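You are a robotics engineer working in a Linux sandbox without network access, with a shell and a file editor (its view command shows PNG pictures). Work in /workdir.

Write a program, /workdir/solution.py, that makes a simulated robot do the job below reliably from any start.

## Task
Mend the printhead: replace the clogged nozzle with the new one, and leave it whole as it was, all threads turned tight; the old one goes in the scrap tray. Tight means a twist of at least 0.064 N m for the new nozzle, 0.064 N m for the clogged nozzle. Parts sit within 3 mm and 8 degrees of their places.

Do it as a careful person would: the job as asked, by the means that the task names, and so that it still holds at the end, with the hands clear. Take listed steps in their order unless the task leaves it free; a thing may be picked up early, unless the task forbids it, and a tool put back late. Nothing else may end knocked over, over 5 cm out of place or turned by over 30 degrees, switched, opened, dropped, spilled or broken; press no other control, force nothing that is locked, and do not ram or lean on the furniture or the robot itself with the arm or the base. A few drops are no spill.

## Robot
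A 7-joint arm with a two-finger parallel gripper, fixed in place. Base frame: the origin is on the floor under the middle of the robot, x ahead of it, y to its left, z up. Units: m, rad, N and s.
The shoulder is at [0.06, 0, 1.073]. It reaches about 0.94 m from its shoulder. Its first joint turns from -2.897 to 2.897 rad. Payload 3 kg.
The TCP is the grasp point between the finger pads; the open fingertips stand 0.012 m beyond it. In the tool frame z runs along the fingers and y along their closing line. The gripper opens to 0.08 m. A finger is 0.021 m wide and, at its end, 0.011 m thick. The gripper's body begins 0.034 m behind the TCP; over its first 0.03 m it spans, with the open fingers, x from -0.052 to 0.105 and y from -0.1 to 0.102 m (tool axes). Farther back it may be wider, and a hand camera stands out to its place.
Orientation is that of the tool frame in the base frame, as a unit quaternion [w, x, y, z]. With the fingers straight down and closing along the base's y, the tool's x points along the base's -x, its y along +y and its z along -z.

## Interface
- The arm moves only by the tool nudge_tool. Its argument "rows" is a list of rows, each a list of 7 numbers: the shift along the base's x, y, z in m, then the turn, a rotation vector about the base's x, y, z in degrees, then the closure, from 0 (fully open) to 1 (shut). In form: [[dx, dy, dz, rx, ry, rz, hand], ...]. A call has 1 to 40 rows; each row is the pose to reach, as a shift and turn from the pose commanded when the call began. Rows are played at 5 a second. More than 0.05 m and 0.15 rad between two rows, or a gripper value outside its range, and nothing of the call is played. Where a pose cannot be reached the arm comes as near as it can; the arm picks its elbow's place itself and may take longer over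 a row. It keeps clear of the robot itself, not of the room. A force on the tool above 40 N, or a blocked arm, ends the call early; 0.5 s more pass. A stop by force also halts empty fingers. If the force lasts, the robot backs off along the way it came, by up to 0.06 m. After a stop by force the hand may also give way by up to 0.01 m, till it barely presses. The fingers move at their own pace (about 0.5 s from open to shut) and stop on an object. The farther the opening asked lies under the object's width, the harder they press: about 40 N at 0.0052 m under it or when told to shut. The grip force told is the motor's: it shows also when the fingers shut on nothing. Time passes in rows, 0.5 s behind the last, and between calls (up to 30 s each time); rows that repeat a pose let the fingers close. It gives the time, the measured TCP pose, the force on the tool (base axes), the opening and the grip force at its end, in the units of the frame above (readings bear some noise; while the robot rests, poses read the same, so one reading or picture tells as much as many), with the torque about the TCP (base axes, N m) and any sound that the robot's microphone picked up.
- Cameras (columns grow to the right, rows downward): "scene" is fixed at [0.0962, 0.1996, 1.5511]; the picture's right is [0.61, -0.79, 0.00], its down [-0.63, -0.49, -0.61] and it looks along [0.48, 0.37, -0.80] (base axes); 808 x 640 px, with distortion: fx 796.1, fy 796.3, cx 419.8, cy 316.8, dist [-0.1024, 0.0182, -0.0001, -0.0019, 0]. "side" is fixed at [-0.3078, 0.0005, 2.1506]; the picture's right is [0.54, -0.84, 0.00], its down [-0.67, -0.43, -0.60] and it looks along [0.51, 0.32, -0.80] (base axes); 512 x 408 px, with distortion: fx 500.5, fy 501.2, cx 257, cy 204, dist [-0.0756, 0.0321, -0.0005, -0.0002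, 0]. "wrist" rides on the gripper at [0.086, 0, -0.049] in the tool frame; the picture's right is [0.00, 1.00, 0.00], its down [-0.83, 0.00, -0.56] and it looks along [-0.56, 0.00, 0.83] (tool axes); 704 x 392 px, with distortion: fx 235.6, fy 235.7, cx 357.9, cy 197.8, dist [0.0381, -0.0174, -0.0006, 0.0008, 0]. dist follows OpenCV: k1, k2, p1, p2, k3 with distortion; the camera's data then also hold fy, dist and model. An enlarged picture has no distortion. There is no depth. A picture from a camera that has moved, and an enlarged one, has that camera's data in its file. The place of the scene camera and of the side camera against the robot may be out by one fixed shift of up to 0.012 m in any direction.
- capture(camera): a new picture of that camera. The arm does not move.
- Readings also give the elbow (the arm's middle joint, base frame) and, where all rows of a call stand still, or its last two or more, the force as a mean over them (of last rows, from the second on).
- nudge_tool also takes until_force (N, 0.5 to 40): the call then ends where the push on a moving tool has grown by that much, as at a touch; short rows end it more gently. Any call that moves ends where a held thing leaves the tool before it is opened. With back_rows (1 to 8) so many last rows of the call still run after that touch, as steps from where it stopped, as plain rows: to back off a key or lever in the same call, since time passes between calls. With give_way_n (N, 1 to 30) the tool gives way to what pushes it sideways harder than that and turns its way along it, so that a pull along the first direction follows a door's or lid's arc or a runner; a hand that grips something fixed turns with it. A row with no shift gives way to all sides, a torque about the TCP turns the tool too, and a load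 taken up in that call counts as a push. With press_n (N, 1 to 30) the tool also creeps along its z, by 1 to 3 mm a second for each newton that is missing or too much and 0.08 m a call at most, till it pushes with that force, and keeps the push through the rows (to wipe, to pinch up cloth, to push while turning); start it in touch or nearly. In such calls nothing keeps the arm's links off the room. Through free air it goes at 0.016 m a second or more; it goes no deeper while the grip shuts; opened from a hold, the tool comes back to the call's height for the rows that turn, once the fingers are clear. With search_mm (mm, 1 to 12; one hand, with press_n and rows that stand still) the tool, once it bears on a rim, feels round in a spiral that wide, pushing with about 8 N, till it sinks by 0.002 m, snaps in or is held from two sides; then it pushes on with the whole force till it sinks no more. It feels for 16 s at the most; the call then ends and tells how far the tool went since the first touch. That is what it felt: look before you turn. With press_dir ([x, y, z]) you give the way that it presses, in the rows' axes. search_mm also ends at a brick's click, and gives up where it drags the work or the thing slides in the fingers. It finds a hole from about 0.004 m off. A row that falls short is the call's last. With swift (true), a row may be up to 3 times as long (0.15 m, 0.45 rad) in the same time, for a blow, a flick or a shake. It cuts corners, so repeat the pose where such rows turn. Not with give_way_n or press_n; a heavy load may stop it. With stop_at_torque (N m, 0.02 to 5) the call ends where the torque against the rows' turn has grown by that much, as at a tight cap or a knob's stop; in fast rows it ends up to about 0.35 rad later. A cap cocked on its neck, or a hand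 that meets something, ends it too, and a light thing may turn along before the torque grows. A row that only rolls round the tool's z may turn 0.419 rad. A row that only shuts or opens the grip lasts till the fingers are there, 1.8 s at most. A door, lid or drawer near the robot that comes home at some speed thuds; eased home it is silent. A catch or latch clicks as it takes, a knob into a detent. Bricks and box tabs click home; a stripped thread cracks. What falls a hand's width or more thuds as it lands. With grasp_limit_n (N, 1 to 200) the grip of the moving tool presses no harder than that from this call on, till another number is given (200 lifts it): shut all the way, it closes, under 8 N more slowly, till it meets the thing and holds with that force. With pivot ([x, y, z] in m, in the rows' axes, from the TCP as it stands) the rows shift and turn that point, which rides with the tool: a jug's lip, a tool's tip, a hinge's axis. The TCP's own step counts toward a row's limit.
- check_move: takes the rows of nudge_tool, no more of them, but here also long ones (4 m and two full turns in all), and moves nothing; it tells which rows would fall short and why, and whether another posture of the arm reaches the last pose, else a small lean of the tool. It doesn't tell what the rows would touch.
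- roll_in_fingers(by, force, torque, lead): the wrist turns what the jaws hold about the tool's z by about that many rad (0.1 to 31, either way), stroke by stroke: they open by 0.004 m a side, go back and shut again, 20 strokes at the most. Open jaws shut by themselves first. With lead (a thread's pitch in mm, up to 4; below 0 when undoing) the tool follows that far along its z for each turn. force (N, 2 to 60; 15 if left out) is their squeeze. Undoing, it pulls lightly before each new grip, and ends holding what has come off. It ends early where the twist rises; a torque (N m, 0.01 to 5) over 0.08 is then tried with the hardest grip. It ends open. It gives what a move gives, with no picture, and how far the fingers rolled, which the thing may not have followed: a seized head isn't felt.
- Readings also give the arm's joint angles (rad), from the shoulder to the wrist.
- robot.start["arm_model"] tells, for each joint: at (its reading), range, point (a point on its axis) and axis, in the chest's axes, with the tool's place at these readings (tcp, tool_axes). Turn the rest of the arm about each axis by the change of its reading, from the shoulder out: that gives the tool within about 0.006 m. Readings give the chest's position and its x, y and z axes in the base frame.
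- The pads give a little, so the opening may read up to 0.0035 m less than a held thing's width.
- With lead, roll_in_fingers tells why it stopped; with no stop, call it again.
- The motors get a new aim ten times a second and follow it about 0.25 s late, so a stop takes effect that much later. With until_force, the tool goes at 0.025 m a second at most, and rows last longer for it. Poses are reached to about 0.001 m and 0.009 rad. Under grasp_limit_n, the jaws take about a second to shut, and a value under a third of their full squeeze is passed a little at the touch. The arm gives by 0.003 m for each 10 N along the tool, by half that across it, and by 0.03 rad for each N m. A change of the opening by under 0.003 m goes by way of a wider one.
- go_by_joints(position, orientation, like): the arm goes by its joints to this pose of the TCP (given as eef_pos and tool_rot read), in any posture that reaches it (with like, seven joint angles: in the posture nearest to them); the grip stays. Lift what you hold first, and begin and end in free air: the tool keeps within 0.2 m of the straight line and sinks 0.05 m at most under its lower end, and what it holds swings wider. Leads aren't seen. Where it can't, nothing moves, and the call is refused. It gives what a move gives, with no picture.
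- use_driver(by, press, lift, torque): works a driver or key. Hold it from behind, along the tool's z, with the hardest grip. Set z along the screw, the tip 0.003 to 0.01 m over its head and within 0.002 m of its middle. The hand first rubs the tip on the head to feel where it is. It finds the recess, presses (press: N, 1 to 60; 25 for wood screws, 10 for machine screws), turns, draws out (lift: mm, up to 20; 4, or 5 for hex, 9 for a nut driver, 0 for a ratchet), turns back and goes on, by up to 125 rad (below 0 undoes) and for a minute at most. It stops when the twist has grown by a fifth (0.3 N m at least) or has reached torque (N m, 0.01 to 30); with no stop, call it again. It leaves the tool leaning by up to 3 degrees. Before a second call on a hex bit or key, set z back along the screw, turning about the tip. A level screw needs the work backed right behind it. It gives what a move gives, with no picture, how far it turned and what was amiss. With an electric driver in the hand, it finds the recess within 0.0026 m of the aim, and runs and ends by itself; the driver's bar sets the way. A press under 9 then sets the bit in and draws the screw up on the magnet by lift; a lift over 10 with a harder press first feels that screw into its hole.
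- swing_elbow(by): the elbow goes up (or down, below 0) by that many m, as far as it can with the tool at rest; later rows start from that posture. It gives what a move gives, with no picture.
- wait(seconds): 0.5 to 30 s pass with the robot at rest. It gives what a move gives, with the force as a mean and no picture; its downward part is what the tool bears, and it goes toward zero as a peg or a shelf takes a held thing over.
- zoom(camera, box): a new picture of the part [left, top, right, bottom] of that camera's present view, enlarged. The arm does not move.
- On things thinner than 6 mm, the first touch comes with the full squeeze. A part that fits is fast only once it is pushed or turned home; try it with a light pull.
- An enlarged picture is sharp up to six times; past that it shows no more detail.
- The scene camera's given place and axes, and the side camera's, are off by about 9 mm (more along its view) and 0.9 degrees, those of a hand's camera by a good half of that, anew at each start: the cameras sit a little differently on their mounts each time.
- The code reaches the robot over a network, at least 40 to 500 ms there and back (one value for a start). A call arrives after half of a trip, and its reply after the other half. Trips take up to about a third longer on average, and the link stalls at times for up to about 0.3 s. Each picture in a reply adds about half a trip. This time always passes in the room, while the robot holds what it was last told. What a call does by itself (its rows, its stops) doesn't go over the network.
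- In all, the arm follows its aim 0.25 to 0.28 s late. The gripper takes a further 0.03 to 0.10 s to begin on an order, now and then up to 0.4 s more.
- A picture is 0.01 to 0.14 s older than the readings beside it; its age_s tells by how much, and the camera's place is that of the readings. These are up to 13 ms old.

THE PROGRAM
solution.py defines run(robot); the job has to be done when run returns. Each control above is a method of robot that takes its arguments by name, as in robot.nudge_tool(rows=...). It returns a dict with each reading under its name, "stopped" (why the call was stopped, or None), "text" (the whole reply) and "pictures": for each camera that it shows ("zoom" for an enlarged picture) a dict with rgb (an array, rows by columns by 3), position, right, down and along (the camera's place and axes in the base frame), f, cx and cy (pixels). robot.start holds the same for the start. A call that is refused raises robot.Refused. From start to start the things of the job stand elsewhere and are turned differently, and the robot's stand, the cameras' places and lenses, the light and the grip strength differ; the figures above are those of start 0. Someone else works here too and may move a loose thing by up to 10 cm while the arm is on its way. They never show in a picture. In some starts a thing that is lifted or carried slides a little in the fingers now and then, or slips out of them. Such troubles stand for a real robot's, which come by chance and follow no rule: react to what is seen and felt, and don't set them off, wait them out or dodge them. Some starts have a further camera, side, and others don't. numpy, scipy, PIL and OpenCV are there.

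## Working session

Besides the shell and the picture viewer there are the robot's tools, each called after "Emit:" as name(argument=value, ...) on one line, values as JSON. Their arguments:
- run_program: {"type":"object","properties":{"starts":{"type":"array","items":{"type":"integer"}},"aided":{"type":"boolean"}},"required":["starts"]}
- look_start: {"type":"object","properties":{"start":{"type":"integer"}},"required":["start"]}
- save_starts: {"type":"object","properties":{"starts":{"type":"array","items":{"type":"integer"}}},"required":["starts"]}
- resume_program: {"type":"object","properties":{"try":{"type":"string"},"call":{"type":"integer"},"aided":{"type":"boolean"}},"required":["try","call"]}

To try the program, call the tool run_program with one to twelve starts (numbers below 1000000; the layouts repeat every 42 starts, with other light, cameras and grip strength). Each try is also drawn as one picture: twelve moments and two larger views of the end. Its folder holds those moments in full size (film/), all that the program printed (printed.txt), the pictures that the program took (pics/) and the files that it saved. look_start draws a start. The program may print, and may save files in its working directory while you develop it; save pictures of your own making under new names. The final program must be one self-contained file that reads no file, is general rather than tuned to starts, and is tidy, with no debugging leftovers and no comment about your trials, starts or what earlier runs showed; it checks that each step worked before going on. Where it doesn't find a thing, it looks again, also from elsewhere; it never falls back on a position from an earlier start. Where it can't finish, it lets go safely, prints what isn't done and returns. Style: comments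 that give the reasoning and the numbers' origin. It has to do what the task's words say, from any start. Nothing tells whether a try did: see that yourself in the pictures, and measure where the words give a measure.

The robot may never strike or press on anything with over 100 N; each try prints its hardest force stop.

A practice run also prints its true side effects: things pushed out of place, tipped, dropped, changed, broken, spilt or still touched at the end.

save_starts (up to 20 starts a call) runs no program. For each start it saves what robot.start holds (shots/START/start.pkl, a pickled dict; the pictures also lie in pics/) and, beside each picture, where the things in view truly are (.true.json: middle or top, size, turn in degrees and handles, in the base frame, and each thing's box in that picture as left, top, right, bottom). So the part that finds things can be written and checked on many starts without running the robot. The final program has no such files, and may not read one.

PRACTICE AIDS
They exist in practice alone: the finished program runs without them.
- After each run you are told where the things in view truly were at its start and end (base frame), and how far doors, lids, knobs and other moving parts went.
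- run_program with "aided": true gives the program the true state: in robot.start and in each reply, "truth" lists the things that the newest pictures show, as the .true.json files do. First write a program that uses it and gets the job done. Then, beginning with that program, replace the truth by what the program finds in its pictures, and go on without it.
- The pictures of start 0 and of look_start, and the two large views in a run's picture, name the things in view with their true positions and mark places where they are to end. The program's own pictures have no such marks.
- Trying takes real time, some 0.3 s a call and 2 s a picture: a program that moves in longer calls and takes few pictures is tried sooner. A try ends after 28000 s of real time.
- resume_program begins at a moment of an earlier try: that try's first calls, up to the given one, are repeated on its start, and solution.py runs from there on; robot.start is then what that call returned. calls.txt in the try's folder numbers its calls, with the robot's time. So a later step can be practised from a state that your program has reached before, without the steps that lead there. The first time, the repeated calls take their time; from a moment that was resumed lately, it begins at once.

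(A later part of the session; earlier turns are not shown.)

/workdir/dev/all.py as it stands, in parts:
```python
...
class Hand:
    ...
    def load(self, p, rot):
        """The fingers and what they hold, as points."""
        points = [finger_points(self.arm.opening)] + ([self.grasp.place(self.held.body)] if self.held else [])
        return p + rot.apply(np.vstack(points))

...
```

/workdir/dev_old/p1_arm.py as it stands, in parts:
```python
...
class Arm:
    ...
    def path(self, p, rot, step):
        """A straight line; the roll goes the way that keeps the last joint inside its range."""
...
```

```bash
cd /workdir; cat dev/p5_job.py; cat /tmp/t.py
```

```text
# ----------------------------------------------------------------------------------------------- the job

# Heights on the printhead, from the middle of the seated cover.
TABLE, HEATER_TOP, NOZZLE_SEAT = -0.078, 0.002, 0.008
# How far each thing goes down from its first touch to its seat: the stem's length; the cover's rim past the tip.
DEPTH = {NEW: 0.02, OLD: 0.02, COVER: 0.043}
GUIDED = 0.014     # this near its seat, a thing is 6 mm or more into its guide, and can be let go
SNAP = 14          # the cover snaps home at 5 to 10 N
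PITCH_MM = 1.0     # the thread rises 3.5 mm in its 3.5 turns
TURN_HOLD = 0.008  # turned from this high, a seated nozzle leaves 2 mm between fingertips and heater
TIGHT = 0.12       # N m: the 0.064 asked for, and well over twice the torque reading's noise
ATTEMPTS = 20


class Job(Hand):
    def __init__(self, robot):
        super().__init__(robot)
        self.robot = robot
        self.seat = self.tray = None
        self.cover_touched = self.old_loose = False
        self.misses = 0  # how often the held thing has failed to go onto the printhead

    def seated(self, shape):
        return Pose(self.seat + (0 if shape is COVER else NOZZLE_SEAT) * UP)

    def rise_of(self, shape, pose):
        """How far above its seat a thing sits upright on the printhead; infinite if it doesn't."""
        on = apart(pose.p, self.seat) < 0.005 and pose.axis[2] > 0.985
        return pose.p[2] - self.seated(shape).p[2] if on else np.inf

    def persist(self, step):
        """Repeats a step, which first looks how things stand, till it finds its work done."""
        trouble, self.margin = None, MAP_ERROR
        for attempt in range(ATTEMPTS):
            try:
                if trouble:
                    print(f"Trying again: {trouble}.")
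                    self.back_off()
                if isinstance(trouble, NoRoom):
                    self.map(trouble.place + 0.04 * flat(2.4 * attempt))  # from a new side each time
                    self.margin = max(self.margin - 0.001, 0.001)  # the last mm are left to the sense of touch
                trouble = None
                if step():
                    return
            except (Setback, self.robot.Refused) as error:
                trouble = error
            except (ValueError, IndexError, cv2.error):  # pictures that show nothing useful leave the geometry empty
                trouble = Setback("the pictures could not be read")
        raise GiveUp(f"it did not work in {ATTEMPTS} attempts")

    def back_off(self):
        """Frees the hand after a setback; a thing that is held well stays in it."""
        if not self.held:
            self.arm.open_to(min(FULL_OPENING, max(self.arm.opening + 0.012, 0.034)))
        if self.room and self.arm.p[2] < self.room.table + 0.15:
            self.arm.move(*within_reach(self.arm.p + 0.04 * UP, self.arm.rot), step=0.008, until_force=15)
        self.arm.unwind()
        self.arm.straighten()

    # ---- the printhead

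    def places_to_search(self):
        pictures = self.robot.start["pictures"]
        yield from cover_guesses([View(picture, Lens()) for picture in pictures.values()])[:2]
        # Then from where the arm stands now, with the hand's camera turned to all sides.
        views = []
        for roll in (-1.5, 0, 1.5, 3):
            self.arm.move(self.arm.p, tool_rolled(self.arm.p, roll))
            views.append(self.camera.wide())
        for camera in set(pictures) - {"wrist"}:
            views.append(View(self.robot.capture(camera=camera)["pictures"][camera], Lens()))
        yield from cover_guesses(views)[:4]

    def find_printhead(self):
        height = max(self.arm.p[2], SHOULDER[2] - 0.02)
        for place in self.places_to_search():
            for _ in range(2):
                self.camera.lens.gain = None  # the colour cast is taken from a picture full of table
                views = self.survey(place, max(height, place[2] + TABLE + SURVEY_HEIGHT))
                # The real cover's outline agrees with all four pictures to 0.9, a printed one's to 0.7.
                covers = [(np.mean([overlap(COVER, Pose(p), view) for view in views]), p)
                          for p, count in sightings(COVER, views) if count > 2]
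                agreement, cover = max(covers, key=lambda c: c[0], default=(0, None))
                if agreement < 0.78:
                    break
                if apart(cover, place) < 0.08:
                    self.calibrate(cover, views)
                    return True
                place = cover
        raise GiveUp("the printhead can't be found")

    def calibrate(self, cover, survey):
        """The camera sits some mm off its given place. Seen with the hand rolled and leant, the bolted cover gives
        both that error and its own place, to about 0.3 mm."""
        self.set_up(cover, survey)
        views, out = [], flat(bearing(cover))
        for roll, lean, back, height in ((0, 0, 0.03, 0.13), (-75, 0, 0.02, 0.065), (0, 25, 0.01, 0.065),
                                         (120, 25, 0.02, 0.09), (75, 0, 0.02, 0.065), (0, 0, 0, 0.055)):
            p = cover - back * out + height * UP
            self.travel(*within_reach(p, tool_rolled(p, np.radians(roll), np.radians(lean))), rest=3)
            views.append(self.camera.close_up(cover, 0.04))
        pose, share = fit(COVER, Pose(cover), views, shifts_along(np.eye(3), 0.02), 0.012, self.camera.lens)
        if share < 0.5:
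            raise Setback("the cover's outline doesn't fit the pictures")
        self.set_up(pose.p, survey)
        self.tray = Tray.seen_in(survey, self.room)

    def set_up(self, cover, survey):
        self.seat, self.room = cover, Room(cover, cover[2] + TABLE)
        self.room.fixed = cover + rings([(HEATER_TOP, 0.006), (HEATER_TOP, 0.012), (-0.02, 0.016), (-0.03, 0.02)])
        self.room.update(survey)
        self.room.add(self.seated(COVER).place(COVER.body))
        self.last[COVER], self.last[OLD] = self.seated(COVER), self.seated(OLD)

    def locate(self, shape):
        """A thing's pose. If it was last near the printhead, it is first sought on there, home or not."""
        seated = self.seated(shape)
        if shape in self.last and apart(self.last[shape].p, self.seat) < 0.05:
            self.arm.open_to(FULL_OPENING)
            views = self.look_around(seated.p + 0.004 * UP, count=2)
            guess = max((Pose(seated.p + rise * UP) for rise in np.arange(0, 0.026, 0.002)),
                        key=lambda pose: sum(overlap(shape, pose, view) for view in views))
            pose, share = fit(shape, guess, views, shifts_along(np.eye(3), 0.003) + turns_about([X, Y], 0.05), 0.004)
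            if share > 0.55 and self.rise_of(shape, pose) < np.inf:
                return self.remember(shape, pose)
        return self.find(shape)

    def reach_over(self, shape, height):
        """Brings the open fingers round a thing on the printhead, along its axis, to a height above its seat."""
        # Close-ups have shown the thing, so whatever a survey has put in the air above it is false.
        air = surface((-0.02, 0.02), (-0.02, 0.02), (shape.top + 0.008, shape.top + 0.02), 0.005)
        self.room.erase(self.last[shape].place(air))
        p = self.seated(shape).p + height * UP
        p, rot = self.choose([(0, p, tool_rolled(p, roll)) for roll in np.radians(np.arange(-90, 181, 15))])
        self.arm.open_to(2 * shape.radius + SPARE_OPENING)
        above = p + (shape.top + 0.012) * UP  # the fingertips level with its top
        self.travel(*within_reach(above + 0.012 * UP, rot))
        self.arm.settle(*within_reach(above, rot))
        self.lower(p, rot, 0.002)
        self.arm.settle(p, rot)

    def lift_off(self, shape, pose):
        """Grips a thing on the printhead and draws it straight up, till it is 0.01 m clear of what it sat on."""
        self.arm.grip(shape.force)
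        self.take_hold(shape, pose)
        self.room.erase(self.seated(shape).place(shape.body))
        if shape is COVER:
            self.room.add(self.seated(OLD).place(OLD.body))
        height = self.seated(shape).p[2] + DEPTH[shape] + 0.01 - pose.p[2]
        self.play(line(self.arm.pose, (self.arm.p + height * UP, self.arm.rot), 0.004))
        self.arm.unwind()
        self.regard()

    def take(self, shape, pose):
        rise = self.rise_of(shape, pose)
        if rise < np.inf:
            self.reach_over(shape, rise + shape.hold)
            self.lift_off(shape, pose)
        else:
            self.pick(shape, pose)
            self.rise(0.05)
            self.regard()

    def mounting(self, rise, rot):
        """The tool's pose near `rot` that holds the thing upright, `rise` above its seat."""
        rot = turn_between(rot.apply(self.grasp.axis), UP) * rot
        return self.seated(self.held).p + rise * UP - rot.apply(self.grasp.p), rot

    def held_rise(self):
        self.feel()
        return self.grasp.carried_by(*self.arm.pose).p[2] - self.seated(self.held).p[2]

    def mount(self):
        """Brings the held thing down onto the printhead and lets go. If it is held badly for that, or has failed
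        to go on twice, it is laid down instead, to be measured and picked up anew."""
        shape, options = self.held, []
        if not can_mount(self.grasp.axis) or self.misses > 1:
            self.park()
            self.misses = 0
            return
        for turn in np.radians(np.arange(-180, 180, 15)):
            p, rot = self.mounting(0.002, Rotation.from_rotvec(turn * UP) * self.grasp.rot.inv())
            # The cover is round, but it goes back turned as it was where the hand has room for that.
            options.append((0.5 * abs(turn) if shape is COVER else 0, p, rot))
        _, rot = self.choose(options)
        self.travel(*within_reach(*self.mounting(DEPTH[shape] + 0.024, rot)))  # high enough even after a slide
        planned = self.grasp
        self.regard()
        if angle_between(planned.axis, self.grasp.axis) > 0.15:
            raise Setback(f"the {shape.name} has tipped in the fingers")
        self.arm.settle(*self.mounting(DEPTH[shape] + 0.003, rot))
        p, rot = self.mounting(0, rot)
        if shape is not COVER:  # the fingers stop 1.5 mm over the heater, and the nozzle drops the rest of the way
            p[2] = max(p[2], self.seat[2] + HEATER_TOP + 0.0015 - rot.apply(finger_points(0))[:, 2].min())
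        self.feel()
        self.arm.move(p, rot, step=0.003, until_force=6)  # enough for the chamfer to guide it
        if self.held_rise() > GUIDED:  # it bears on a rim, so it feels round for the way in
            self.arm.stay(3, press_n=4, press_dir=[0, 0, -1], search_mm=5)
        if self.held_rise() > GUIDED:
            self.misses += 1
            raise Setback(f"the {shape.name} did not go onto the printhead")
        if shape is COVER and abs(tilt_of(self.grasp.axis)) < 0.1:  # held aslant, it is pressed home afterwards
            self.arm.stay(8, press_n=SNAP, press_dir=[0, 0, -1])
        self.misses = 0
        self.let_go()
        self.rise(0.045)
        self.room.add(self.last[shape].place(shape.body))

    # ---- the tray

    def find_tray(self):
        """Looks round from above where it was, which is over the table in case the nozzle slips; then surveys.
        Tells whether it is still at its place."""
        tray, self.tray, views = self.tray, None, []
        if tray:
            self.room.erase(tray.walls)
            for roll in (0, 1.5, 3, -1.5):
                p = tray.pose.p + 0.15 * UP
                self.travel(*within_reach(p, tool_rolled(p, roll)), rest=1)
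                views.append(self.camera.wide())
                self.tray = Tray.seen_in(views, self.room)
                if self.tray:
                    break
        side = flat(bearing(self.seat) + np.pi / 2)
        for offset in (0, 0.18, -0.18):
            self.tray = self.tray or Tray.seen_in(self.map(self.seat + offset * side), self.room)
        if not self.tray:
            raise GiveUp("the scrap tray can't be found")
        return bool(tray) and apart(tray.pose.p, self.tray.pose.p) < 0.008

    def lay_in_tray(self):
        """Set down aslant, its foot to one side, a nozzle tips over and lies in the middle of the tray."""
        self.room.add(self.tray.walls)
        options = []
        for yaw in self.tray.pose.rot.as_rotvec()[2] + np.radians(np.arange(0, 360, 15)):
            for pitch in np.radians(np.arange(-40, 41, 10)):
                rot = tool_down(yaw, pitch)
                axis = rot.apply(self.grasp.axis)
                foot = self.tray.pose.p + Tray.FLOOR * UP
                if 0.2 < axis[2] < 0.99:
                    foot = foot - 0.022 * unit(axis * [1, 1, 0])
                options.append((2 * max(abs(axis[2]), 0.85) + 0.05 * abs(pitch), foot, rot))
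        foot, rot = self.hover(options)
        if not self.tray.still_there(self.camera.wide()):
            if not self.find_tray():
                return
            self.room.add(self.tray.walls)
            foot, rot = self.hover(options)
        self.set_down(foot, rot)

    # ---- the steps

    def take_cover_off(self):
        if not self.held:
            try:
                pose = self.locate(COVER) if self.cover_touched else self.seated(COVER)
            except GiveUp:  # it is off the printhead, and will be sought again when it is needed
                return True
            self.cover_touched = True
            # A cover that has dropped may stay where it is, unless it is in the way: high up, or in the tray.
            if pose.p[2] < self.room.table + 0.05 and not (self.tray and apart(pose.p, self.tray.pose.p) < 0.06):
                return True
            self.take(COVER, pose)
        self.park()
        return True

    def unscrew(self):
        if not self.tray:
            self.find_tray()  # with empty fingers
        for force in (25, 40, 60):
            if self.old_loose:
                return True
            self.reach_over(OLD, TURN_HOLD)
            for _ in range(2):  # one call's strokes may not be enough for the thread's 3.5 turns
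                self.arm.roll(by=-3 * 2 * np.pi, force=force, lead=-PITCH_MM)
                if self.arm.opening < 2 * OLD.radius + 0.002:  # it ends holding what has come off, else open
                    self.old_loose = True
                    self.lift_off(OLD, Pose(self.arm.p - TURN_HOLD * UP))
                    return True
            self.rise(0.03)
            self.arm.unwind()
        raise GiveUp("the clogged nozzle doesn't come loose")

    def scrap_old(self):
        if not self.held:
            pose = self.locate(OLD)
            if not self.tray.holds(pose.place(OLD.body)) or not self.tray.still_there(self.camera.wide()):
                self.find_tray()
            if self.tray.holds(pose.place(OLD.body)):
                return True
            self.take(OLD, pose)
        self.lay_in_tray()
        return False

    def fit_new(self):
        if not self.held:
            pose = self.locate(NEW)
            rise = self.rise_of(NEW, pose)
            if rise < 0.008:  # it rests on its thread, 3.5 mm up
                return self.tighten(rise)
            self.take(NEW, pose)
        self.mount()
        return False

    def tighten(self, rise):
        self.reach_over(NEW, TURN_HOLD + max(rise - 0.001, 0))
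        rolled, stops = 0.0, 0
        while stops < 2 and rolled < 6 * 2 * np.pi:
            # One stop might be noise; it is tight when a second call stops without getting any farther.
            reply = self.arm.roll(by=2 * 2 * np.pi, force=25, lead=PITCH_MM, torque=TIGHT)
            rolled += max(reply["fingers rolled"], 0.5)
            stops = 0 if "torque" not in str(reply["stopped"]) else stops + 1 if reply["fingers rolled"] < 0.5 else 1
        # A stop long before the thread's end means that the nozzle has caught askew.
        home = rise - rolled / (2 * np.pi) * PITCH_MM / 1000 < 0.0025
        if stops == 2 and not home:
            self.arm.roll(by=-rolled - np.pi, force=40, lead=-PITCH_MM)
            self.arm.open_to(2 * NEW.radius + SPARE_OPENING)
        self.rise(0.03)
        self.arm.unwind()
        return stops == 2 and home

    def put_cover_on(self):
        if not self.held:
            pose = self.locate(COVER)
            rise = self.rise_of(COVER, pose)
            if rise < 0.0012 and angle_between(pose.axis, UP) < 0.05:  # twice the measurement's errors
                return True
            if rise < GUIDED:
                self.reach_over(COVER, rise + COVER.hold)
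                self.arm.grip(2 * COVER.force)
                self.arm.stay(10, press_n=SNAP)
                self.arm.open_to(2 * COVER.radius + SPARE_OPENING)
                self.rise(0.045)
                return False
            self.take(COVER, pose)
        self.mount()
        return False

    def withdraw(self):
        """Leaves the hand empty and clear of the work."""
        if self.held:
            self.map(self.seat)
            self.park()
        if self.room:
            p = self.seat - 0.16 * flat(bearing(self.seat)) + (TABLE + SURVEY_HEIGHT) * UP
            self.travel(p, tool_rolled(p, 0))
        return True

    def let_go_here(self):
        """The last resort: the held thing is lowered till it touches something, so that it doesn't fall."""
        self.arm.move(np.append(self.arm.p[:2], self.room.table), step=0.005, until_force=2.5)
        self.let_go()
        self.arm.move(*within_reach(self.arm.p + 0.08 * UP, self.arm.rot), until_force=15)


def run(robot):
    job = Job(robot)
    steps = [("find the printhead", job.find_printhead),
             ("take the cover off", job.take_cover_off),
             ("unscrew the clogged nozzle", job.unscrew),
             ("put the clogged nozzle in the scrap tray", job.scrap_old),
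             ("screw the new nozzle in tight", job.fit_new),
             ("put the cover back on", job.put_cover_on)]
    try:
        while steps:
            job.persist(steps[0][1])
            steps.pop(0)
        print("The printhead is mended.")
    except GiveUp as reason:
        print(f"Stopped, because {reason}. Not done: {'; '.join(name for name, _ in steps)}.")
    try:
        job.persist(job.withdraw)
    except GiveUp as reason:
        print(f"The hand could not be withdrawn, because {reason}.")
        if job.held:
            job.let_go_here()
import sys; sys.path.insert(0,'/workdir/dev')
from all import *
import glob
ims=[]
fs=sorted(glob.glob('/workdir/runs/034*/map021.npz')+glob.glob('/workdir/runs/02[234]*/map021.npz'))[:24]
for f in fs:
    d=np.load(f); m=d['middle']; h=Hand.__new__(Hand); h.blocked=[]; h.room=Room(m,m[2]+TABLE); h.room.free=d['free']
    sp=h.bare_spots(); inl=h.room.inland()
    im=cv2.applyColorMap(np.uint8(np.clip(d['free']/0.12,0,1)*255),cv2.COLORMAP_JET); im[inl==0]=0; im=im[::-1,::-1].copy()
    for k,p in enumerate([m]+[s[0] for s in sp]): cv2.circle(im,(int(170-(p[1]-m[1])/0.003),int(170-(p[0]-m[0])/0.003)),6 if k<2 else 2,(255,255,255) if k==0 else (255,0,255),2)
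    im=im[60:280,60:280].copy(); cv2.putText(im,f.split('/')[3][4:],(2,14),0,0.5,(255,255,255),1); ims.append(im)
ims+=[ims[0]*0]*(-len(ims)%6)
cv2.imwrite('/workdir/c.png',np.vstack([np.hstack(ims[i:i+6]) for i in range(0,len(ims),6)]))
```

```bash
cd /workdir; python3 /tmp/t.py; cat dev/p1_arm.py; cat mk.sh; cat dev/debug.py
```

```text
"""Replaces a printhead's clogged nozzle: cover off, old nozzle into the tray, new nozzle in, cover on.

Everything is measured with the hand's camera, which is first calibrated on the bolted printhead. Each step
is a loop that looks, acts and looks again, so a thing that was moved or has slipped is simply sought anew.
Units are m, rad and N. The parts' sizes were measured on the parts; no place in the room is assumed.
"""
from itertools import combinations, islice, product

import cv2
import numpy as np
from scipy import ndimage
from scipy.optimize import least_squares
from scipy.spatial import cKDTree
from scipy.spatial.transform import Rotation

X, Y, UP = np.eye(3)

# The arm, from the task's text and robot.start["arm_model"]: the wrist's centre lies 0.207 m behind the
# TCP and 0.088 m beside the tool's axis, and comes no farther from the shoulder than 0.719 m.
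SHOULDER = np.array([0.06, 0.0, 1.073])
WRIST_BACK, WRIST_ASIDE, STRETCH = 0.207, 0.088, 0.719
ROLLS = (-1.8, 3.35)  # the last joint's range, less 0.3 rad at each end
FULL_OPENING = 0.08
FINGERTIP = 0.012


class Setback(Exception):
    """A move didn't end as planned; its step looks again and starts over."""


class NoRoom(Setback):
    """The map leaves the hand no room at a place. It may be out of date there."""

    def __init__(self, place):
        super().__init__("the hand has no room there")
        self.place = place


class GiveUp(Exception):
    """A step can't be finished; the text says why."""


# ---------------------------------------------------------------------------------------------- geometry

def unit(v):
    return np.asarray(v, float) / np.linalg.norm(v)


def flat(angle):
    return np.array([np.cos(angle), np.sin(angle), 0.0])


def apart(p, q):
    """The distance as seen from above."""
    return np.linalg.norm((np.asarray(p) - q)[..., :2], axis=-1)


def angle_between(a, b):
    return np.arctan2(np.linalg.norm(np.cross(a, b)), a @ b)


def bearing(p):
    """The direction in which the shoulder sees a point."""
    return np.arctan2(p[1] - SHOULDER[1], p[0] - SHOULDER[0])


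def wrap(angle):
    return (angle + np.pi) % (2 * np.pi) - np.pi


def across(axis):
    """Two unit vectors at right angles to the axis and to each other."""
    u = unit(np.cross(axis, X if abs(axis[0]) < 0.8 else Y))
    return u, np.cross(axis, u)


def turn_between(a, b):
    """The smallest rotation that takes the direction a to the direction b."""
    axis = np.cross(a, b)
    return Rotation.from_rotvec(angle_between(a, b) * (unit(axis) if np.linalg.norm(axis) > 1e-9 else across(a)[0]))


def tool_down(yaw, pitch=0.0):
    """Fingers down with the camera on the side `yaw`, then tipped about the closing line (above 0: camera up)."""
    x = flat(yaw)
    return Rotation.from_matrix(np.column_stack([x, np.cross(-UP, x), -UP])) * Rotation.from_rotvec(pitch * Y)


def roll_and_lean(p, rot):
    """Splits a tool pose into its roll and its lean. The roll is 0 with the camera on the robot's side. It is
    about minus the last joint's angle, so it is wrapped about the middle of that joint's range."""
    lean = turn_between(-UP, rot.apply(UP))
    x = (lean.inv() * rot).apply(X)
    middle = np.mean(ROLLS)
    return wrap(np.arctan2(x[1], x[0]) - bearing(p) - np.pi - middle) + middle, lean.as_rotvec()


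def tool_rolled(p, roll, lean=0.0):
    """The reverse, with the wrist leaning toward the robot."""
    return Rotation.from_rotvec(lean * flat(bearing(p) - np.pi / 2)) * tool_down(bearing(p) + np.pi + roll)


def spare_reach(p, rot):
    """How far the arm is from full stretch in this pose."""
    z = rot.apply(UP)
    d = p - WRIST_BACK * z - SHOULDER
    along = d @ z
    return STRETCH - np.hypot(along, np.linalg.norm(d - along * z) - WRIST_ASIDE)


def within_reach(p, rot):
    """The pose, drawn toward the robot as far as is needed."""
    return p - flat(bearing(p)) * 1.15 * max(0.0, 0.003 - spare_reach(p, rot)), rot


def line(start, end, step=0.03):
    """Poses along a straight line; the roll goes the way that keeps the last joint inside its range."""
    (roll0, lean0), (roll1, lean1) = roll_and_lean(*start), roll_and_lean(*end)
    yaw = bearing(start[0]) + np.pi + roll0
    swing = wrap(bearing(end[0]) - bearing(start[0])) + roll1 - roll0
    turn = abs(swing) + np.linalg.norm(lean1 - lean0)
    count = int(np.ceil(max(np.linalg.norm(end[0] - start[0]) / step, turn / 0.13, 1)))  # a row may turn 0.15 rad
    return [(start[0] + t * (end[0] - start[0]),
             Rotation.from_rotvec(lean0 + t * (lean1 - lean0)) * tool_down(yaw + t * swing))
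            for t in np.arange(1, count + 1) / count]


class Pose:
    """Where a round thing is. Its axis points to its closed end or tip."""

    def __init__(self, p, rot=None):
        self.p, self.rot = np.array(p, float), Rotation.identity() if rot is None else rot
        self.axis = self.rot.apply(UP)

    def place(self, points):
        return self.p + self.rot.apply(points)

    def seen_from(self, p, rot):
        return Pose(rot.inv().apply(self.p - p), rot.inv() * self.rot)

    def carried_by(self, p, rot):
        return Pose(p + rot.apply(self.p), rot * self.rot)


# --------------------------------------------------------------------------------------------------- arm

class Links:
    """Foresees the arm's posture. The arm follows its rows by the smallest steps of its joints; so does this."""

    def __init__(self, start):
        model, chest = start["arm_model"], np.array(start["chest axes"])
        self.at = np.array(model["at"])
        self.points = start["chest position"] + np.vstack([model["point"], model["tcp"]]) @ chest
        self.axes = np.vstack([model["axis"], model["tool_axes"]]) @ chest

    def placed(self, joints):
        """The seven joints' points and then the TCP; the joints' axes and then the tool's three."""
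        points, axes = self.points.copy(), self.axes.copy()
        for i in reversed(range(7)):
            turn = cv2.Rodrigues(axes[i] * (joints[i] - self.at[i]))[0].T
            points[i + 1:] = points[i] + (points[i + 1:] - points[i]) @ turn
            axes[i + 1:] = axes[i + 1:] @ turn
        return points, axes

    def wrists(self, joints, poses):
        """For each pose of a way: the wrist's centre, and the axes of the fifth and sixth joints with their normal."""
        points, axes = self.placed(joints)
        for p, rot in poses:
            jacobian = np.vstack([np.cross(axes[:7], points[7] - points[:7]).T, axes[:7].T])
            miss = np.append(p - points[7], cv2.Rodrigues(rot.as_matrix() @ axes[7:])[0])
            joints = joints + jacobian.T @ np.linalg.solve(jacobian @ jacobian.T + 0.0005 * np.eye(6), miss)
            points, axes = self.placed(joints)
            yield points[4], np.array([axes[4], axes[5], np.cross(axes[4], axes[5])])


class Arm:
    """Moves to poses in the base frame. Rows are counted from the measured pose, so each move also makes up
    for what the one before fell short by."""

    def __init__(self, robot):
        self.robot, self.links = robot, Links(robot.start)
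        self.closure = 0.0
        self.take(robot.start)

    def take(self, reply):
        self.p = np.array(reply["eef_pos"], float)
        w, x, y, z = reply["tool_rot"]
        self.rot = Rotation.from_quat([x, y, z, w])
        self.opening, self.joints = reply["opening"], reply["joint angles"]
        self.stopped = reply.get("stopped") or reply.get("out of reach, approached as far as the arm can")
        return reply

    @property
    def pose(self):
        return self.p, self.rot

    def rows(self, poses, origin):
        rows, before = [], np.zeros(3)
        for p, rot in poses:
            turn = (rot * origin[1].inv()).as_rotvec(degrees=True)
            if turn @ before < -90 ** 2:  # past a half turn, a rotation vector flips
                turn -= 360 * unit(turn)
            rows.append([*map(float, p - origin[0]), *map(float, turn), self.closure])
            before = turn
        return rows

    def can_reach(self, p, rot):
        """Asks about the last part of the way too: a steep lean can run a wrist joint into its end."""
        above = within_reach(p + 0.05 * UP, rot)
        poses = line(self.pose, above)[::-3][::-1] + [(p, rot)]
        return not self.robot.check_move(rows=self.rows(poses, self.pose)).get("would fall short")

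    def play(self, poses, **options):
        """Plays poses as rows; tells whether all of them were played."""
        origin = self.pose
        while poses:
            part, poses = poses[:40], poses[40:]
            self.take(self.robot.nudge_tool(rows=self.rows(part, origin), **options))
            if self.stopped:
                return False
            origin = part[-1]
        return True

    def move(self, p, rot=None, step=0.03, **options):
        return self.play(line(self.pose, (p, self.rot if rot is None else rot), step), **options)

    def stay(self, rows, **options):
        return self.play([self.pose] * rows, **options)

    def settle(self, p, rot):
        """Long moves end 1 or 2 mm off, short ones within 0.4 mm."""
        for _ in range(3):
            if np.linalg.norm(self.p - p) < 0.0004 and (self.rot * rot.inv()).magnitude() < 0.007:
                break
            if not self.move(p, rot):
                break

    def open_to(self, width):
        self.closure = float(np.clip(1 - width / FULL_OPENING, 0, 1))
        self.stay(2)

    def grip(self, force):
        self.closure = 1.0
        self.stay(3, grasp_limit_n=force)

    def roll(self, **how):
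        reply = self.take(self.robot.roll_in_fingers(**how))
        self.closure = float(np.clip(1 - self.opening / FULL_OPENING, 0, 1))
        return reply

    def unwind(self):
        """The wrist's strokes can leave the last joint at its end and the elbow out to one side."""
        roll = wrap(roll_and_lean(*self.pose)[0] + self.joints[6]) - self.joints[6]
        back = np.clip(roll, ROLLS[0] + 0.6, ROLLS[1] - 0.6) - roll
        steps = int(np.ceil(abs(back) / 0.13))
        if not ROLLS[0] < roll < ROLLS[1]:
            self.play([(self.p, Rotation.from_rotvec(back * (k + 1) / steps * UP) * self.rot) for k in range(steps)])
        if abs(self.joints[2]) > 0.5:  # the third joint reads 0 with the elbow on top
            self.take(self.robot.swing_elbow(by=0.4))

    def straighten(self):
        """The elbow can also wander right round, till the first joint runs into its end. The way back, by the
        joints, may dip by 0.05 m, so it is taken near the robot and 0.15 m above the cards."""
        if abs(self.joints[2]) > 0.8:
            p = SHOULDER + 0.42 * flat(bearing(self.p)) + 0.09 * UP
            self.move(*within_reach(np.append(self.p[:2], p[2]), self.rot))
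            self.move(p)
            x, y, z, w = tool_rolled(p, 0).as_quat().tolist()
            elbow_on_top = [float(bearing(p)), -0.44, 0, 2.3, 0, 1.29, 0]
            self.take(self.robot.go_by_joints(position=p.tolist(), orientation=[w, x, y, z], like=elbow_on_top))
cd /workdir; cat dev/p1_arm.py dev/p2_vision.py dev/p2b_find.py dev/p3_map.py dev/p4_hand.py dev/p5_job.py > dev/all.py
if [ "$1" = final ]; then cp dev/all.py solution.py; else cat dev/all.py $@ dev/debug.py > solution.py; fi; python3 -m py_compile solution.py && wc -l solution.py


# ---- development logging only
import pickle as _pk, time as _tm, functools as _ft, traceback as _tb
np.set_printoptions(suppress=True, precision=4, linewidth=200)
_JL = open('joints.txt', 'w'); _LOG = open('log.txt', 'w'); _ST = dict(n=0, clock=0, truth={}, depth=0, dump=0)
def _w(*a): print(f"{_ST['n']:3d} {_ST['clock']:5.0f}" + ' ' * (1 + _ST['depth']), *a, file=_LOG, flush=True)
def _f(x):
    if isinstance(x, Pose): return f"P({np.round(x.p*1e3,1)} ax{np.round(x.axis,3)})"
    if isinstance(x, Shape): return x.name
    if isinstance(x, Rotation): return f"z{np.round(x.apply(UP),2)}x{np.round(x.apply(X),2)}"
    if isinstance(x, np.ndarray): return str(np.round(x*1e3,1)) if x.size < 4 else 'arr'
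    if isinstance(x, (tuple, list)) and len(x) == 2 and isinstance(x[1], Rotation): return '(' + ', '.join(map(_f, x)) + ')'
    if isinstance(x, list): return f'[{len(x)}]'
    if isinstance(x, float): return f'{x:.4f}'
    if isinstance(x, Tray): return 'Tray' + _f(x.pose.p)
    return str(x)[:40] if isinstance(x, (int, str, bool, type(None), np.bool_)) else '_'
def _wrap(owner, name):
    g = getattr(owner, name)
    @_ft.wraps(g)
    def h(*a, **k):
        _w('>', name, *[_f(x) for x in a[1:]]); _ST['depth'] += 1
        try:
            r = g(*a, **k)
        except Exception as e:
            _ST['depth'] -= 1; _w('!', name, repr(e)[:150]); raise
        _ST['depth'] -= 1
        if r is not None: _w('<', name, _f(r))
        if name in ('regard', 'take_hold'): _w('grasp', _f(a[0].grasp), 'tilt', round(np.degrees(tilt_of(a[0].grasp.axis)), 1), 'world', _f(a[0].grasp.carried_by(*a[0].arm.pose)), _tr(a[0].held))
        if name in ('inspect', 'locate'): _w('truth', _tr(a[1]))
        return r
    setattr(owner, name, h)
def _tr(shape):
    t = _ST['truth'].get({'cover': 'heater cover'}.get(shape.name, shape.name)) if shape else None
    return t and (t['centre'], 'tilt', t.get('tilt'), 'yaw', t.get('yaw'))
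for _n in 'find_printhead calibrate locate reach_over mount lift_off take_cover_off unscrew find_tray scrap_old fit_new tighten put_cover_on choose survey inspect find regard pick take_hold set_down park lower'.split():
    if hasattr(Job, _n): _wrap(Job, _n)
_choose = Job.choose
def _c(self, *a, **k):
    try: return _choose(self, *a, **k)
    except Setback:
        np.save(f"room{_ST['n']:03d}.npy", self.room.points); raise
Job.choose = _c
_update = Room.update
def _u(self, views):
    _update(self, views); np.savez_compressed(f"map{_ST['n']:03d}.npz", points=np.float32(self.points), free=np.float32(self.free), middle=self.middle)
Room.update = _u
_fit = fit
def fit(shape, pose, views, basis, reach=0.006, lens=None):
    r = _fit(shape, pose, views, basis, reach, lens); _w('fit', shape.name, len(views), _f(r[0]), round(r[1], 2))
    if not views[0].__dict__.get('dumped'):
        views[0].dumped = True; _ST['dump'] += 1
        _pk.dump(dict(shape=shape.name, guess=(pose.p, pose.rot.as_quat()), got=(r[0].p, r[0].rot.as_quat()), truth=_tr(shape), shift=views[0].lens.shift, grey=views[0].lens.grey, gain=views[0].lens.gain,
                      tool=_ST['tool'], views=[{k: (np.uint8(x.clip(0, 255)) if k == 'rgb' else x) for k, x in v.__dict__.items() if k not in ('lens', 'masks')} for v in views]), open(f"fit{_ST['n']:03d}.pkl", 'wb'))
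    return r
class _Spy:
    def __init__(self, robot): self._r = robot; self.start = robot.start; self.Refused = robot.Refused
    def __getattr__(self, name):
        def call(**k):
            r = getattr(self._r, name)(**k); _ST['n'] += 1; _ST['clock'] = r.get('clock', _ST['clock'])
            if 'eef_pos' in r: _ST['tool'] = (r['eef_pos'], r['tool_rot'], r['opening'])
            if 'joint angles' in r and name not in ('check_move', 'zoom', 'capture'): print(_ST['n'], ['nudge_tool', 'roll_in_fingers', 'swing_elbow', 'go_by_joints'].index(name), *r['eef_pos'], *r['tool_rot'], *r['joint angles'], file=_JL, flush=True)
            for t in r.get('truth') or []:
                if 'centre' in t:
                    o = _ST['truth'].get(t['name'])
                    if o and (np.linalg.norm(np.subtract(o['centre'], t['centre'])) > 0.0025 or abs(o.get('tilt', 0) - t.get('tilt', 0)) > 10): _w('~', t['name'], o['centre'], '->', t['centre'], 'tilt', t.get('tilt'))
                    _ST['truth'][t['name']] = t
            if abs((r.get('joint angles') or [0]*3)[2]) > 0.75 and name != 'check_move' and _ST.get('q') != round(r['joint angles'][2], 1): _ST['q'] = round(r['joint angles'][2], 1); _w('J', r['joint angles'])
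            extra = {a: b for a, b in k.items() if a != 'rows'}
            if name in ('nudge_tool', 'roll_in_fingers') and (extra or r['stopped'] or r.get('heard')) or name in ('swing_elbow', 'go_by_joints') or r.get('out of reach, approached as far as the arm can') or name == 'check_move' and r.get('would fall short'):
                _w('.', name[:5], extra, '->', r.get('eef_pos'), 'F', r.get('contact_force'), 'op', r.get('opening'), r.get('fingers rolled', ''), r.get('strokes', ''), r.get('heard', ''), '|', str(r['stopped'] or '')[:60] or str(r.get('would fall short') or r.get('out of reach, approached as far as the arm can') or '')[:90], r.get('joint angles') if name != 'nudge_tool' else '')
            return r
        return call
_run = run
def run(robot):
    try: _run(_Spy(robot))
    except Exception: _w(_tb.format_exc()); print(_tb.format_exc()[-600:])
```

View /workdir/c.png

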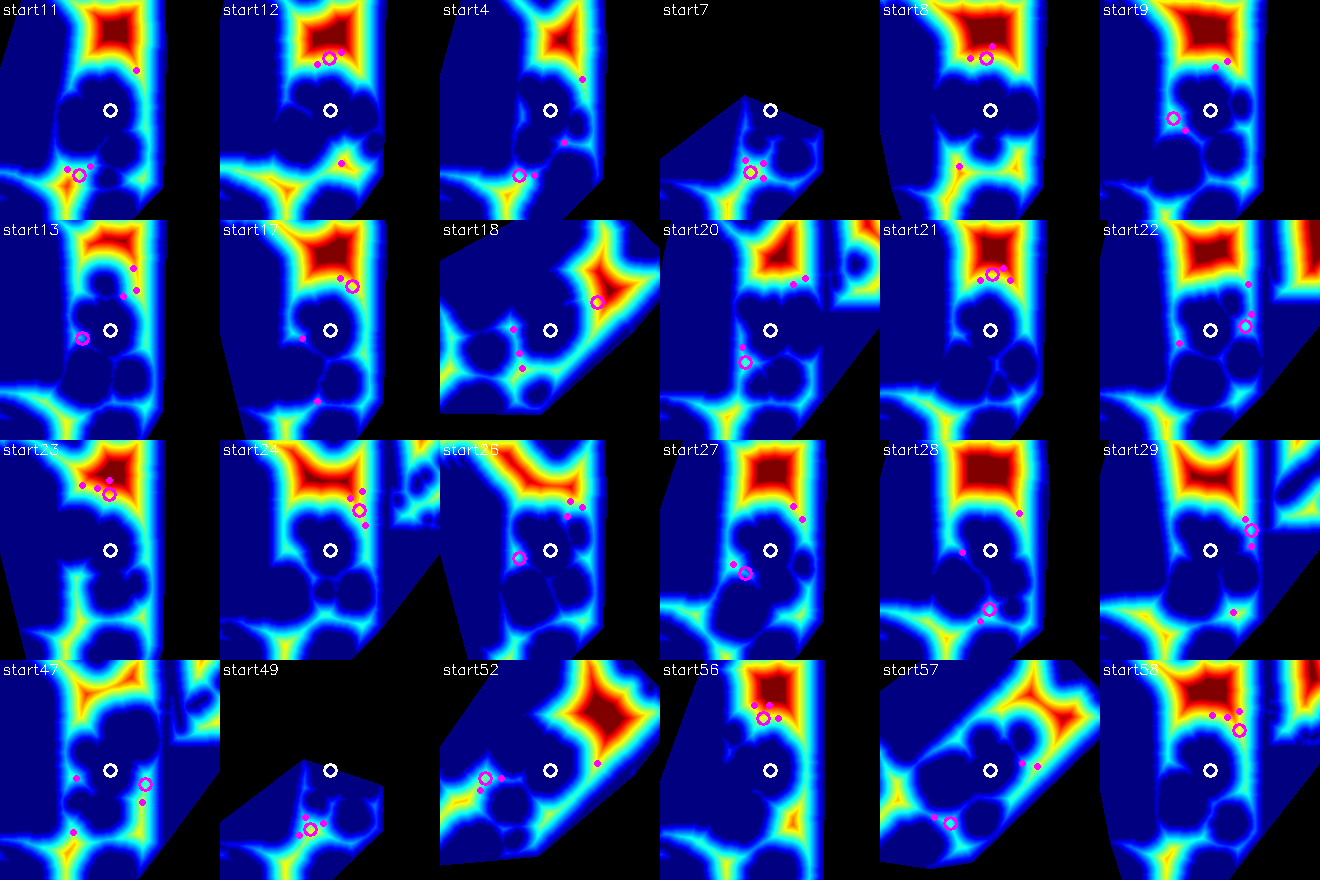

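```bash
cd /workdir; cat > /tmp/t2.py <<'E'
import sys; sys.path.insert(0,'/workdir/dev')
from all import *
import glob
ims=[]
fs=sorted(glob.glob('/workdir/runs/034*/map021.npz')+glob.glob('/workdir/runs/02[234]*/map021.npz'))
fs=[f for f in fs if f.split('/')[3].split('start')[1] in '20 22 24 29 47 58 7 49'.split()]
for f in fs:
    d=np.load(f); 
    im=cv2.applyColorMap(np.uint8(np.clip(d['free']/0.04,0,1)*255),cv2.COLORMAP_JET); im[d['free']==0]=0; im=im[::-1,::-1].copy()
    cv2.putText(im,f.split('/')[3][4:],(2,14),0,0.5,(255,255,255),1); ims.append(im)
ims+=[ims[0]*0]*(-len(ims)%4)
cv2.imwrite('/workdir/c.png',np.vstack([np.hstack(ims[i:i+4]) for i in range(0,len(ims),4)]))
E
python3 /tmp/t2.py; ls runs/034_start47 runs/034_start47/pics | head -60; cat dev/p2_vision.py dev/p2b_find.py
```

```text
runs/034_start47:
calls.txt
film
film.png
fit021.pkl
fit079.pkl
fit096.pkl
fit103.pkl
fit133.pkl
fit139.pkl
fit169.pkl
fit176.pkl
fit206.pkl
fit210.pkl
fit232.pkl
fit262.pkl
fit269.pkl
fit292.pkl
joints.txt
log.txt
map009.npz
map021.npz
map073.npz
map090.npz
map127.npz
map163.npz
map200.npz
map256.npz
pics
printed.txt
solution.py

runs/034_start47/pics:
000_scene.json
000_scene.png
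000_side.json
000_side.png
000_wrist.json
000_wrist.png
003_wrist.json
003_wrist.png
006_wrist.json
006_wrist.png
008_wrist.json
008_wrist.png
010_wrist.json
010_wrist.png
013_zoom.json
013_zoom.png
015_zoom.json
015_zoom.png
018_zoom.json
018_zoom.png
020_zoom.json
020_zoom.png
023_zoom.json
023_zoom.png
026_zoom.json
026_zoom.png
042_zoom.json


# ---------------------------------------------------------------------------------------------- pictures

class Lens:
    """What is learnt about one camera during the run: its colour cast and how it sits on its mount."""

    def __init__(self):
        self.gain = self.grey = None
        self.shift = np.zeros(6)  # in the camera's own axes: 3 in m, then a rotation vector

    def balance(self, rgb):
        """Table and walls are grey and fill most of a wide picture, so its median colour is the cast."""
        pixels = rgb[::4, ::4].reshape(-1, 3).astype(float)
        grey = np.median(pixels[pixels.min(axis=1) >= min(45, np.median(pixels.min(axis=1)))], axis=0) + 1
        self.grey = grey.mean()
        self.gain = (self.grey / grey).astype(np.float32)


class View:
    """One picture, freed of distortion and colour cast."""

    def __init__(self, picture, lens, fingers=None):
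        self.lens, self.fingers = lens, fingers
        self.f, self.centre = float(picture["f"]), np.array([picture["cx"], picture["cy"]], float)
        self.given_p = np.array(picture["position"], float)
        self.given_rot = Rotation.from_matrix(np.column_stack([picture[k] for k in ("right", "down", "along")]))
        rgb = np.ascontiguousarray(picture["rgb"], np.uint8)
        if lens.gain is None:
            lens.balance(rgb)
        if picture.get("dist") is not None:
            lens_matrix = np.array([[self.f, 0, self.centre[0]], [0, picture["fy"], self.centre[1]], [0, 0, 1]])
            ideal = lens_matrix.copy()
            ideal[1, 1] = self.f
            rgb = cv2.undistort(rgb, lens_matrix, np.array(picture["dist"], float), None, ideal)
        self.rgb = cv2.GaussianBlur(rgb.astype(np.float32), (0, 0), 0.6) * lens.gain
        self.size = np.array(rgb.shape[1::-1])
        self.masks = {}

    def pose(self):
        shift = self.lens.shift
        return (self.given_p + self.given_rot.apply(shift[:3]),
                (self.given_rot * Rotation.from_rotvec(shift[3:])).as_matrix())

    def project(self, points):
        p, axes = self.pose()
        local = (np.asarray(points) - p) @ axes
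        return self.centre + self.f * local[..., :2] / np.maximum(local[..., 2:], 1e-3)

    def depth(self, point):
        p, axes = self.pose()
        return (point - p) @ axes[:, 2]

    def rays(self, pixels):
        xy = (np.asarray(pixels, float) - self.centre) / self.f
        return np.concatenate([xy, np.ones_like(xy[..., :1])], axis=-1) @ self.pose()[1].T

    def at_height(self, pixels, z):
        p, rays = self.pose()[0], self.rays(pixels)
        return p + rays * ((z - p[2]) / np.minimum(rays[..., 2:], -1e-3))

    def within(self, pixels, margin=0):
        return np.all((pixels >= margin) & (pixels <= self.size - 1 - margin), axis=-1)

    def mask(self, colour):
        if colour not in self.masks:
            r, g, b = np.moveaxis(self.rgb, 2, 0)
            self.masks[colour] = COLOURS[colour](r, g, b, self.lens.grey).astype(np.uint8)
        return self.masks[colour]

    def hand_mask(self):
        """Where the fingers stand in the picture, with a margin for the camera's error."""
        if "hand" not in self.masks:
            mask = np.zeros(self.size[::-1], np.uint8)
            if self.fingers is not None:
                for part in self.fingers:
                    cv2.fillConvexPoly(mask, cv2.convexHull(np.int32(self.project(part).clip(-9000, 9000))), 1)
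            self.masks["hand"] = mask
        return self.masks["hand"]

    def shows(self, points):
        """Which points lie in the picture and not behind the fingers."""
        pixels = self.project(points)
        columns, rows = np.moveaxis(np.clip(pixels, 0, self.size - 1).astype(int), -1, 0)
        return self.within(pixels, 4) & (self.hand_mask()[rows, columns] == 0)

    def blobs(self, colour, least=6):
        """The middle, the area and the pixels of each patch of a colour."""
        mask = cv2.morphologyEx(self.mask(colour), cv2.MORPH_CLOSE, np.ones((3, 3), np.uint8))
        count, labels, stats, middles = cv2.connectedComponentsWithStats(mask)
        return [(middles[i], stats[i, 4], np.argwhere(labels == i)[:, ::-1])
                for i in range(1, count) if stats[i, 4] >= least]


# Ratios of the channels hold in light and shade alike; the small offsets keep grain in the dark out.
COLOURS = {
    "blue": lambda r, g, b, grey: (b > 1.7 * r + 6) & (b > 1.25 * g + 4),
    "brass": lambda r, g, b, grey: (r > 1.4 * b + 8) & (g > 1.25 * b + 4) & (g > 0.52 * r) & (g < 1.05 * r),
    "brown": lambda r, g, b, grey: (r < 0.42 * grey) & (r > 1.25 * b - 2) & (r < 2.2 * g + 12),
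    "red": lambda r, g, b, grey: (r > 2.1 * g + 12) & (r > 2.1 * b + 12),
    "reddish": lambda r, g, b, grey: (r > 1.25 * g + 5) & (r > 1.25 * b + 5),  # red under a sheen
}


def sample(image, pixels):
    pixels = np.asarray(pixels, np.float32)
    return cv2.remap(image, pixels[..., 0], pixels[..., 1], cv2.INTER_LINEAR, borderMode=cv2.BORDER_REPLICATE)


# ------------------------------------------------------------------------------------------ round things

def rings(part, count=60):
    angles = np.linspace(0, 2 * np.pi, count, endpoint=False)
    return np.array([[r * np.cos(a), r * np.sin(a), h] for h, r in part for a in angles])


class Shape:
    """A thing turned about an axis. Its convex parts are lists of (height along the axis, radius); `plain` parts
    lack its colour. It is gripped with `force` N, with the TCP `hold` m up its axis."""

    def __init__(self, name, colour, parts, plain, hold, force):
        self.name, self.colour, self.hold, self.force = name, colour, hold, force
        self.points = [rings(part) for part in parts]
        self.body = np.vstack([rings(np.linspace(part[0], part[-1], 6), 16) for part in parts + plain])
        self.radius = max(r for part in parts for _, r in part)
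        self.top = self.body[:, 2].max()
        self.extent = np.linalg.norm(np.vstack(self.points), axis=1).max()
        # The height of the coloured patch's middle, seen from the side.
        areas = [(part[-1][0] - part[0][0]) * (part[0][1] + part[-1][1]) for part in parts]
        self.middle = np.average([(part[0][0] + part[-1][0]) / 2 for part in parts], weights=areas)


# A nozzle's heights count from the middle of its ribbed head, the cover's from its own middle.
HEAD = [(-0.006, 0.0077), (0.006, 0.0077)]
TIP = [(0.006, 0.0041), (0.009, 0.0037), (0.0148, 0.0005)]
STEM = [(-0.026, 0.0025), (-0.006, 0.0025)]
# Held 5 mm above the head's middle, a nozzle set on its thread leaves 2 mm between fingertips and heater.
NEW = Shape("new nozzle", "brass", [HEAD, TIP], [STEM], hold=0.005, force=25)
OLD = Shape("clogged nozzle", "brown", [HEAD, TIP, STEM], [], hold=0.005, force=25)
# The cover comes off at about 4 N, so 20 N hold it without crushing it; held at its middle, it has room to slide.
COVER = Shape("cover", "blue", [[(-0.0196, 0.0170), (0.0193, 0.0163)]], [], hold=0.0, force=20)


def hulls(shape, pose, view):
    result = []
    for points in shape.points:
        world = pose.place(points)
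        pixels = view.project(world).astype(np.float32)
        order = cv2.convexHull(pixels, returnPoints=False).ravel()
        result.append((points[order], pixels[order]))
    return result


def overlap(shape, pose, view, around=0.0):
    """How well the thing's silhouette and its colour around it agree (1 is best), where the fingers hide neither."""
    drawn, near = np.zeros((2, *view.size[::-1]), np.uint8)
    for _, pixels in hulls(shape, pose, view):
        cv2.fillConvexPoly(drawn, np.int32(pixels.clip(-9000, 9000) * 8), 1, shift=3)
    radius = (1.15 * shape.extent + around) * view.f / max(view.depth(pose.p), 0.02)
    cv2.circle(near, [int(n) for n in view.project(pose.p).clip(-9000, 9000)], int(radius), 1, -1)
    shown, patch = 1 - view.hand_mask(), view.mask(shape.colour) & near
    return np.count_nonzero(drawn & patch & shown) / max(1, np.count_nonzero((drawn | patch) & shown))


def outline(shape, pose, view, count=90):
    """Points of the thing (in its own axes) that lie on its silhouette, and the outward normals in the picture."""
    parts, found = hulls(shape, pose, view), []
    for i, (points, pixels) in enumerate(parts):
        edges = np.roll(pixels, -1, axis=0) - pixels
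        lengths = np.linalg.norm(edges, axis=1) + 1e-9
        ends = np.cumsum(lengths)
        way = (np.arange(count) + 0.5) / count * ends[-1]
        k = np.searchsorted(ends, way)
        t = (1 - (ends[k] - way) / lengths[k])[:, None]
        spots = pixels[k] + t * edges[k]
        normals = edges[k, ::-1] * [1, -1] / lengths[k, None]
        normals *= np.sign(((spots - pixels.mean(axis=0)) * normals).sum(axis=1, keepdims=True))
        keep = [all(cv2.pointPolygonTest(other, tuple(map(float, s)), True) < -1
                    for j, (_, other) in enumerate(parts) if j != i) for s in spots]
        found.append(np.hstack([points[k] + t * (np.roll(points, -1, axis=0)[k] - points[k]), normals])[keep])
    found = np.vstack(found)
    return found[:, :3], found[:, 3:]


def edge_matches(shape, pose, view, reach):
    """Looks across the outline, `reach` m each way, for the place where the thing's colour ends."""
    points, normals = outline(shape, pose, view)
    pixels = view.project(pose.place(points))
    scale = view.f / view.depth(pose.p)
    half = int(np.clip(reach * scale, 4, 150)) + 3
    steps = np.arange(-half, half + 1)
    lines = pixels[:, None] + steps[None, :, None] * normals[:, None]
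    inside = sample(view.mask(shape.colour).astype(np.float32), lines)
    ends = (inside[:, 1:-4] > 0.5) & (inside[:, 2:-3] > 0.5) & (inside[:, 3:-2] <= 0.5) & (inside[:, 5:] <= 0.5)
    k = np.where(ends, np.abs(steps[2:-3]), 999).argmin(axis=1)
    good = ends[np.arange(len(k)), k]
    # The mask's border depends on the threshold; the steepest change of colour beside it doesn't.
    fine = steps[2:-3][k][:, None] + np.arange(-3, 4.01, 0.5)
    colours = sample(view.rgb, pixels[:, None] + fine[..., None] * normals[:, None])
    slope = np.linalg.norm(colours[:, 2:] - colours[:, :-2], axis=2)
    weight = np.maximum(slope - 0.5 * slope.max(axis=1, keepdims=True), 0) + 1e-9
    targets = pixels + normals * ((weight * fine[:, 1:-1]).sum(axis=1) / weight.sum(axis=1))[:, None]
    good &= view.within(targets, 3) & (sample(view.hand_mask(), targets[None])[0] == 0)
    return points[good], normals[good], targets[good], scale, len(points)


def fit(shape, pose, views, basis, reach=0.006, lens=None):
    """Fits a pose to the silhouettes in several views. `basis` lists the free motions as (shift, turn, spread):
    the spread is how far off the first guess may be. With a lens, its place on the hand is fitted too.
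    Gives the pose and the share of the outline that was found within 0.4 mm or a pixel."""
    shifts, turns, spread = (np.array([b[i] for b in basis], float) for i in range(3))
    if lens is not None:
        spread = np.concatenate([spread, [0.005] * 3, [0.008] * 3])  # the errors that the task's text names
    first_shift = lens.shift.copy() if lens is not None else None
    x, n, share = np.zeros(len(spread)), len(basis), 0.0

    def posed(x):
        x = x * spread
        if lens is not None:
            lens.shift = first_shift + x[n:]
        return Pose(pose.p + x[:n] @ shifts, Rotation.from_rotvec(x[:n] @ turns) * pose.rot)

    for narrowing in (1, 0.7, 0.4, 0.2, 0.1, 0.1):
        matches = [edge_matches(shape, posed(x), v, reach * narrowing) for v in views]
        if sum(len(m[0]) for m in matches) < 15:
            return posed(x), 0.0

        def misses(x):
            now = posed(x)
            return np.concatenate([((v.project(now.place(points)) - targets) * normals).sum(axis=1) / scale
                                   for v, (points, normals, targets, scale, _) in zip(views, matches) if len(points)])

        noise = max(0.3 * reach * narrowing, 0.00025)

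        def cost(x):
            r = misses(x) / noise
            return np.concatenate([np.sign(r) * np.sqrt(np.log1p(r * r)), x])

        x = least_squares(cost, x, diff_step=None, max_nfev=12).x
        limit = np.concatenate([np.full(len(m[0]), max(0.0004, 1 / m[3])) for m in matches])
        share = (np.abs(misses(x)) < limit).sum() / sum(m[4] for m in matches)
    return posed(x), share


def shifts_along(axes, spread):
    return [(a, np.zeros(3), spread) for a in axes]


def turns_about(axes, spread):
    return [(np.zeros(3), a, spread) for a in axes]


def cover_guesses(views):
    """Places that an upright cover would have to stand at to give each blue patch its size, the likeliest first.
    The cards show covers too, but their outlines fit worse and they don't agree between the cameras."""
    found = []
    for view in views:
        eye, axes = view.pose()
        for middle, area, _ in view.blobs("blue", 25):
            ray = unit(view.rays(middle))
            seen = 4 * COVER.radius * COVER.top * np.hypot(*ray[:2]) + np.pi * COVER.radius ** 2 * abs(ray[2])
            pose = Pose(eye + ray * view.f * np.sqrt(seen / area / (ray @ axes[:, 2]) ** 3))
            if np.linalg.norm(pose.p - SHOULDER) < 1.15 and pose.p[2] < SHOULDER[2]:
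                found.append((overlap(COVER, pose, view), pose.p))
    score = [fit + 0.05 * sum(np.linalg.norm(p - q) < 0.07 for _, q in found) for fit, p in found]
    return [found[i][1] for i in np.argsort(score)[::-1] if found[i][0] > 0.5]


def sightings(shape, views):
    """Points at which patches of the thing's colour and about its size meet, with the number of views that agree."""
    rays = []
    for i, view in enumerate(views):
        eye, axes = view.pose()
        for middle, area, _ in view.blobs(shape.colour):
            ray = unit(view.rays(middle))
            rays.append((i, eye, ray, area * (ray @ axes[:, 2]) ** 3 / view.f ** 2))
    met = []
    for k, (i, eye, ray, size) in enumerate(rays):
        for j, other_eye, other_ray, other_size in rays[:k]:
            if i == j or ray @ other_ray > 0.998:
                continue
            far = np.linalg.lstsq(np.column_stack([ray, -other_ray]), other_eye - eye, rcond=None)[0]
            a, b = eye + far[0] * ray, other_eye + far[1] * other_ray
            # A thing half hidden shows less than its end face; aslant, it shows about twice that.
            shares = np.array([size, other_size]) * far ** 2 / (np.pi * shape.radius ** 2)
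            if far.min() > 0.04 and np.linalg.norm(a - b) < 0.003 + 0.3 * shape.radius \
                    and 0.2 < shares.min() and shares.max() < 3:
                met.append(((a + b) / 2, {i, j}))
    result = []
    while met:
        near = [[np.linalg.norm(p - q) < 0.012 for q, _ in met] for p, _ in met]
        group = max(near, key=sum)
        members = [m for m, inside in zip(met, group) if inside]
        result.append((np.median([p for p, _ in members], axis=0), len(set().union(*(v for _, v in members)))))
        met = [m for m, inside in zip(met, group) if not inside]
    return result
```

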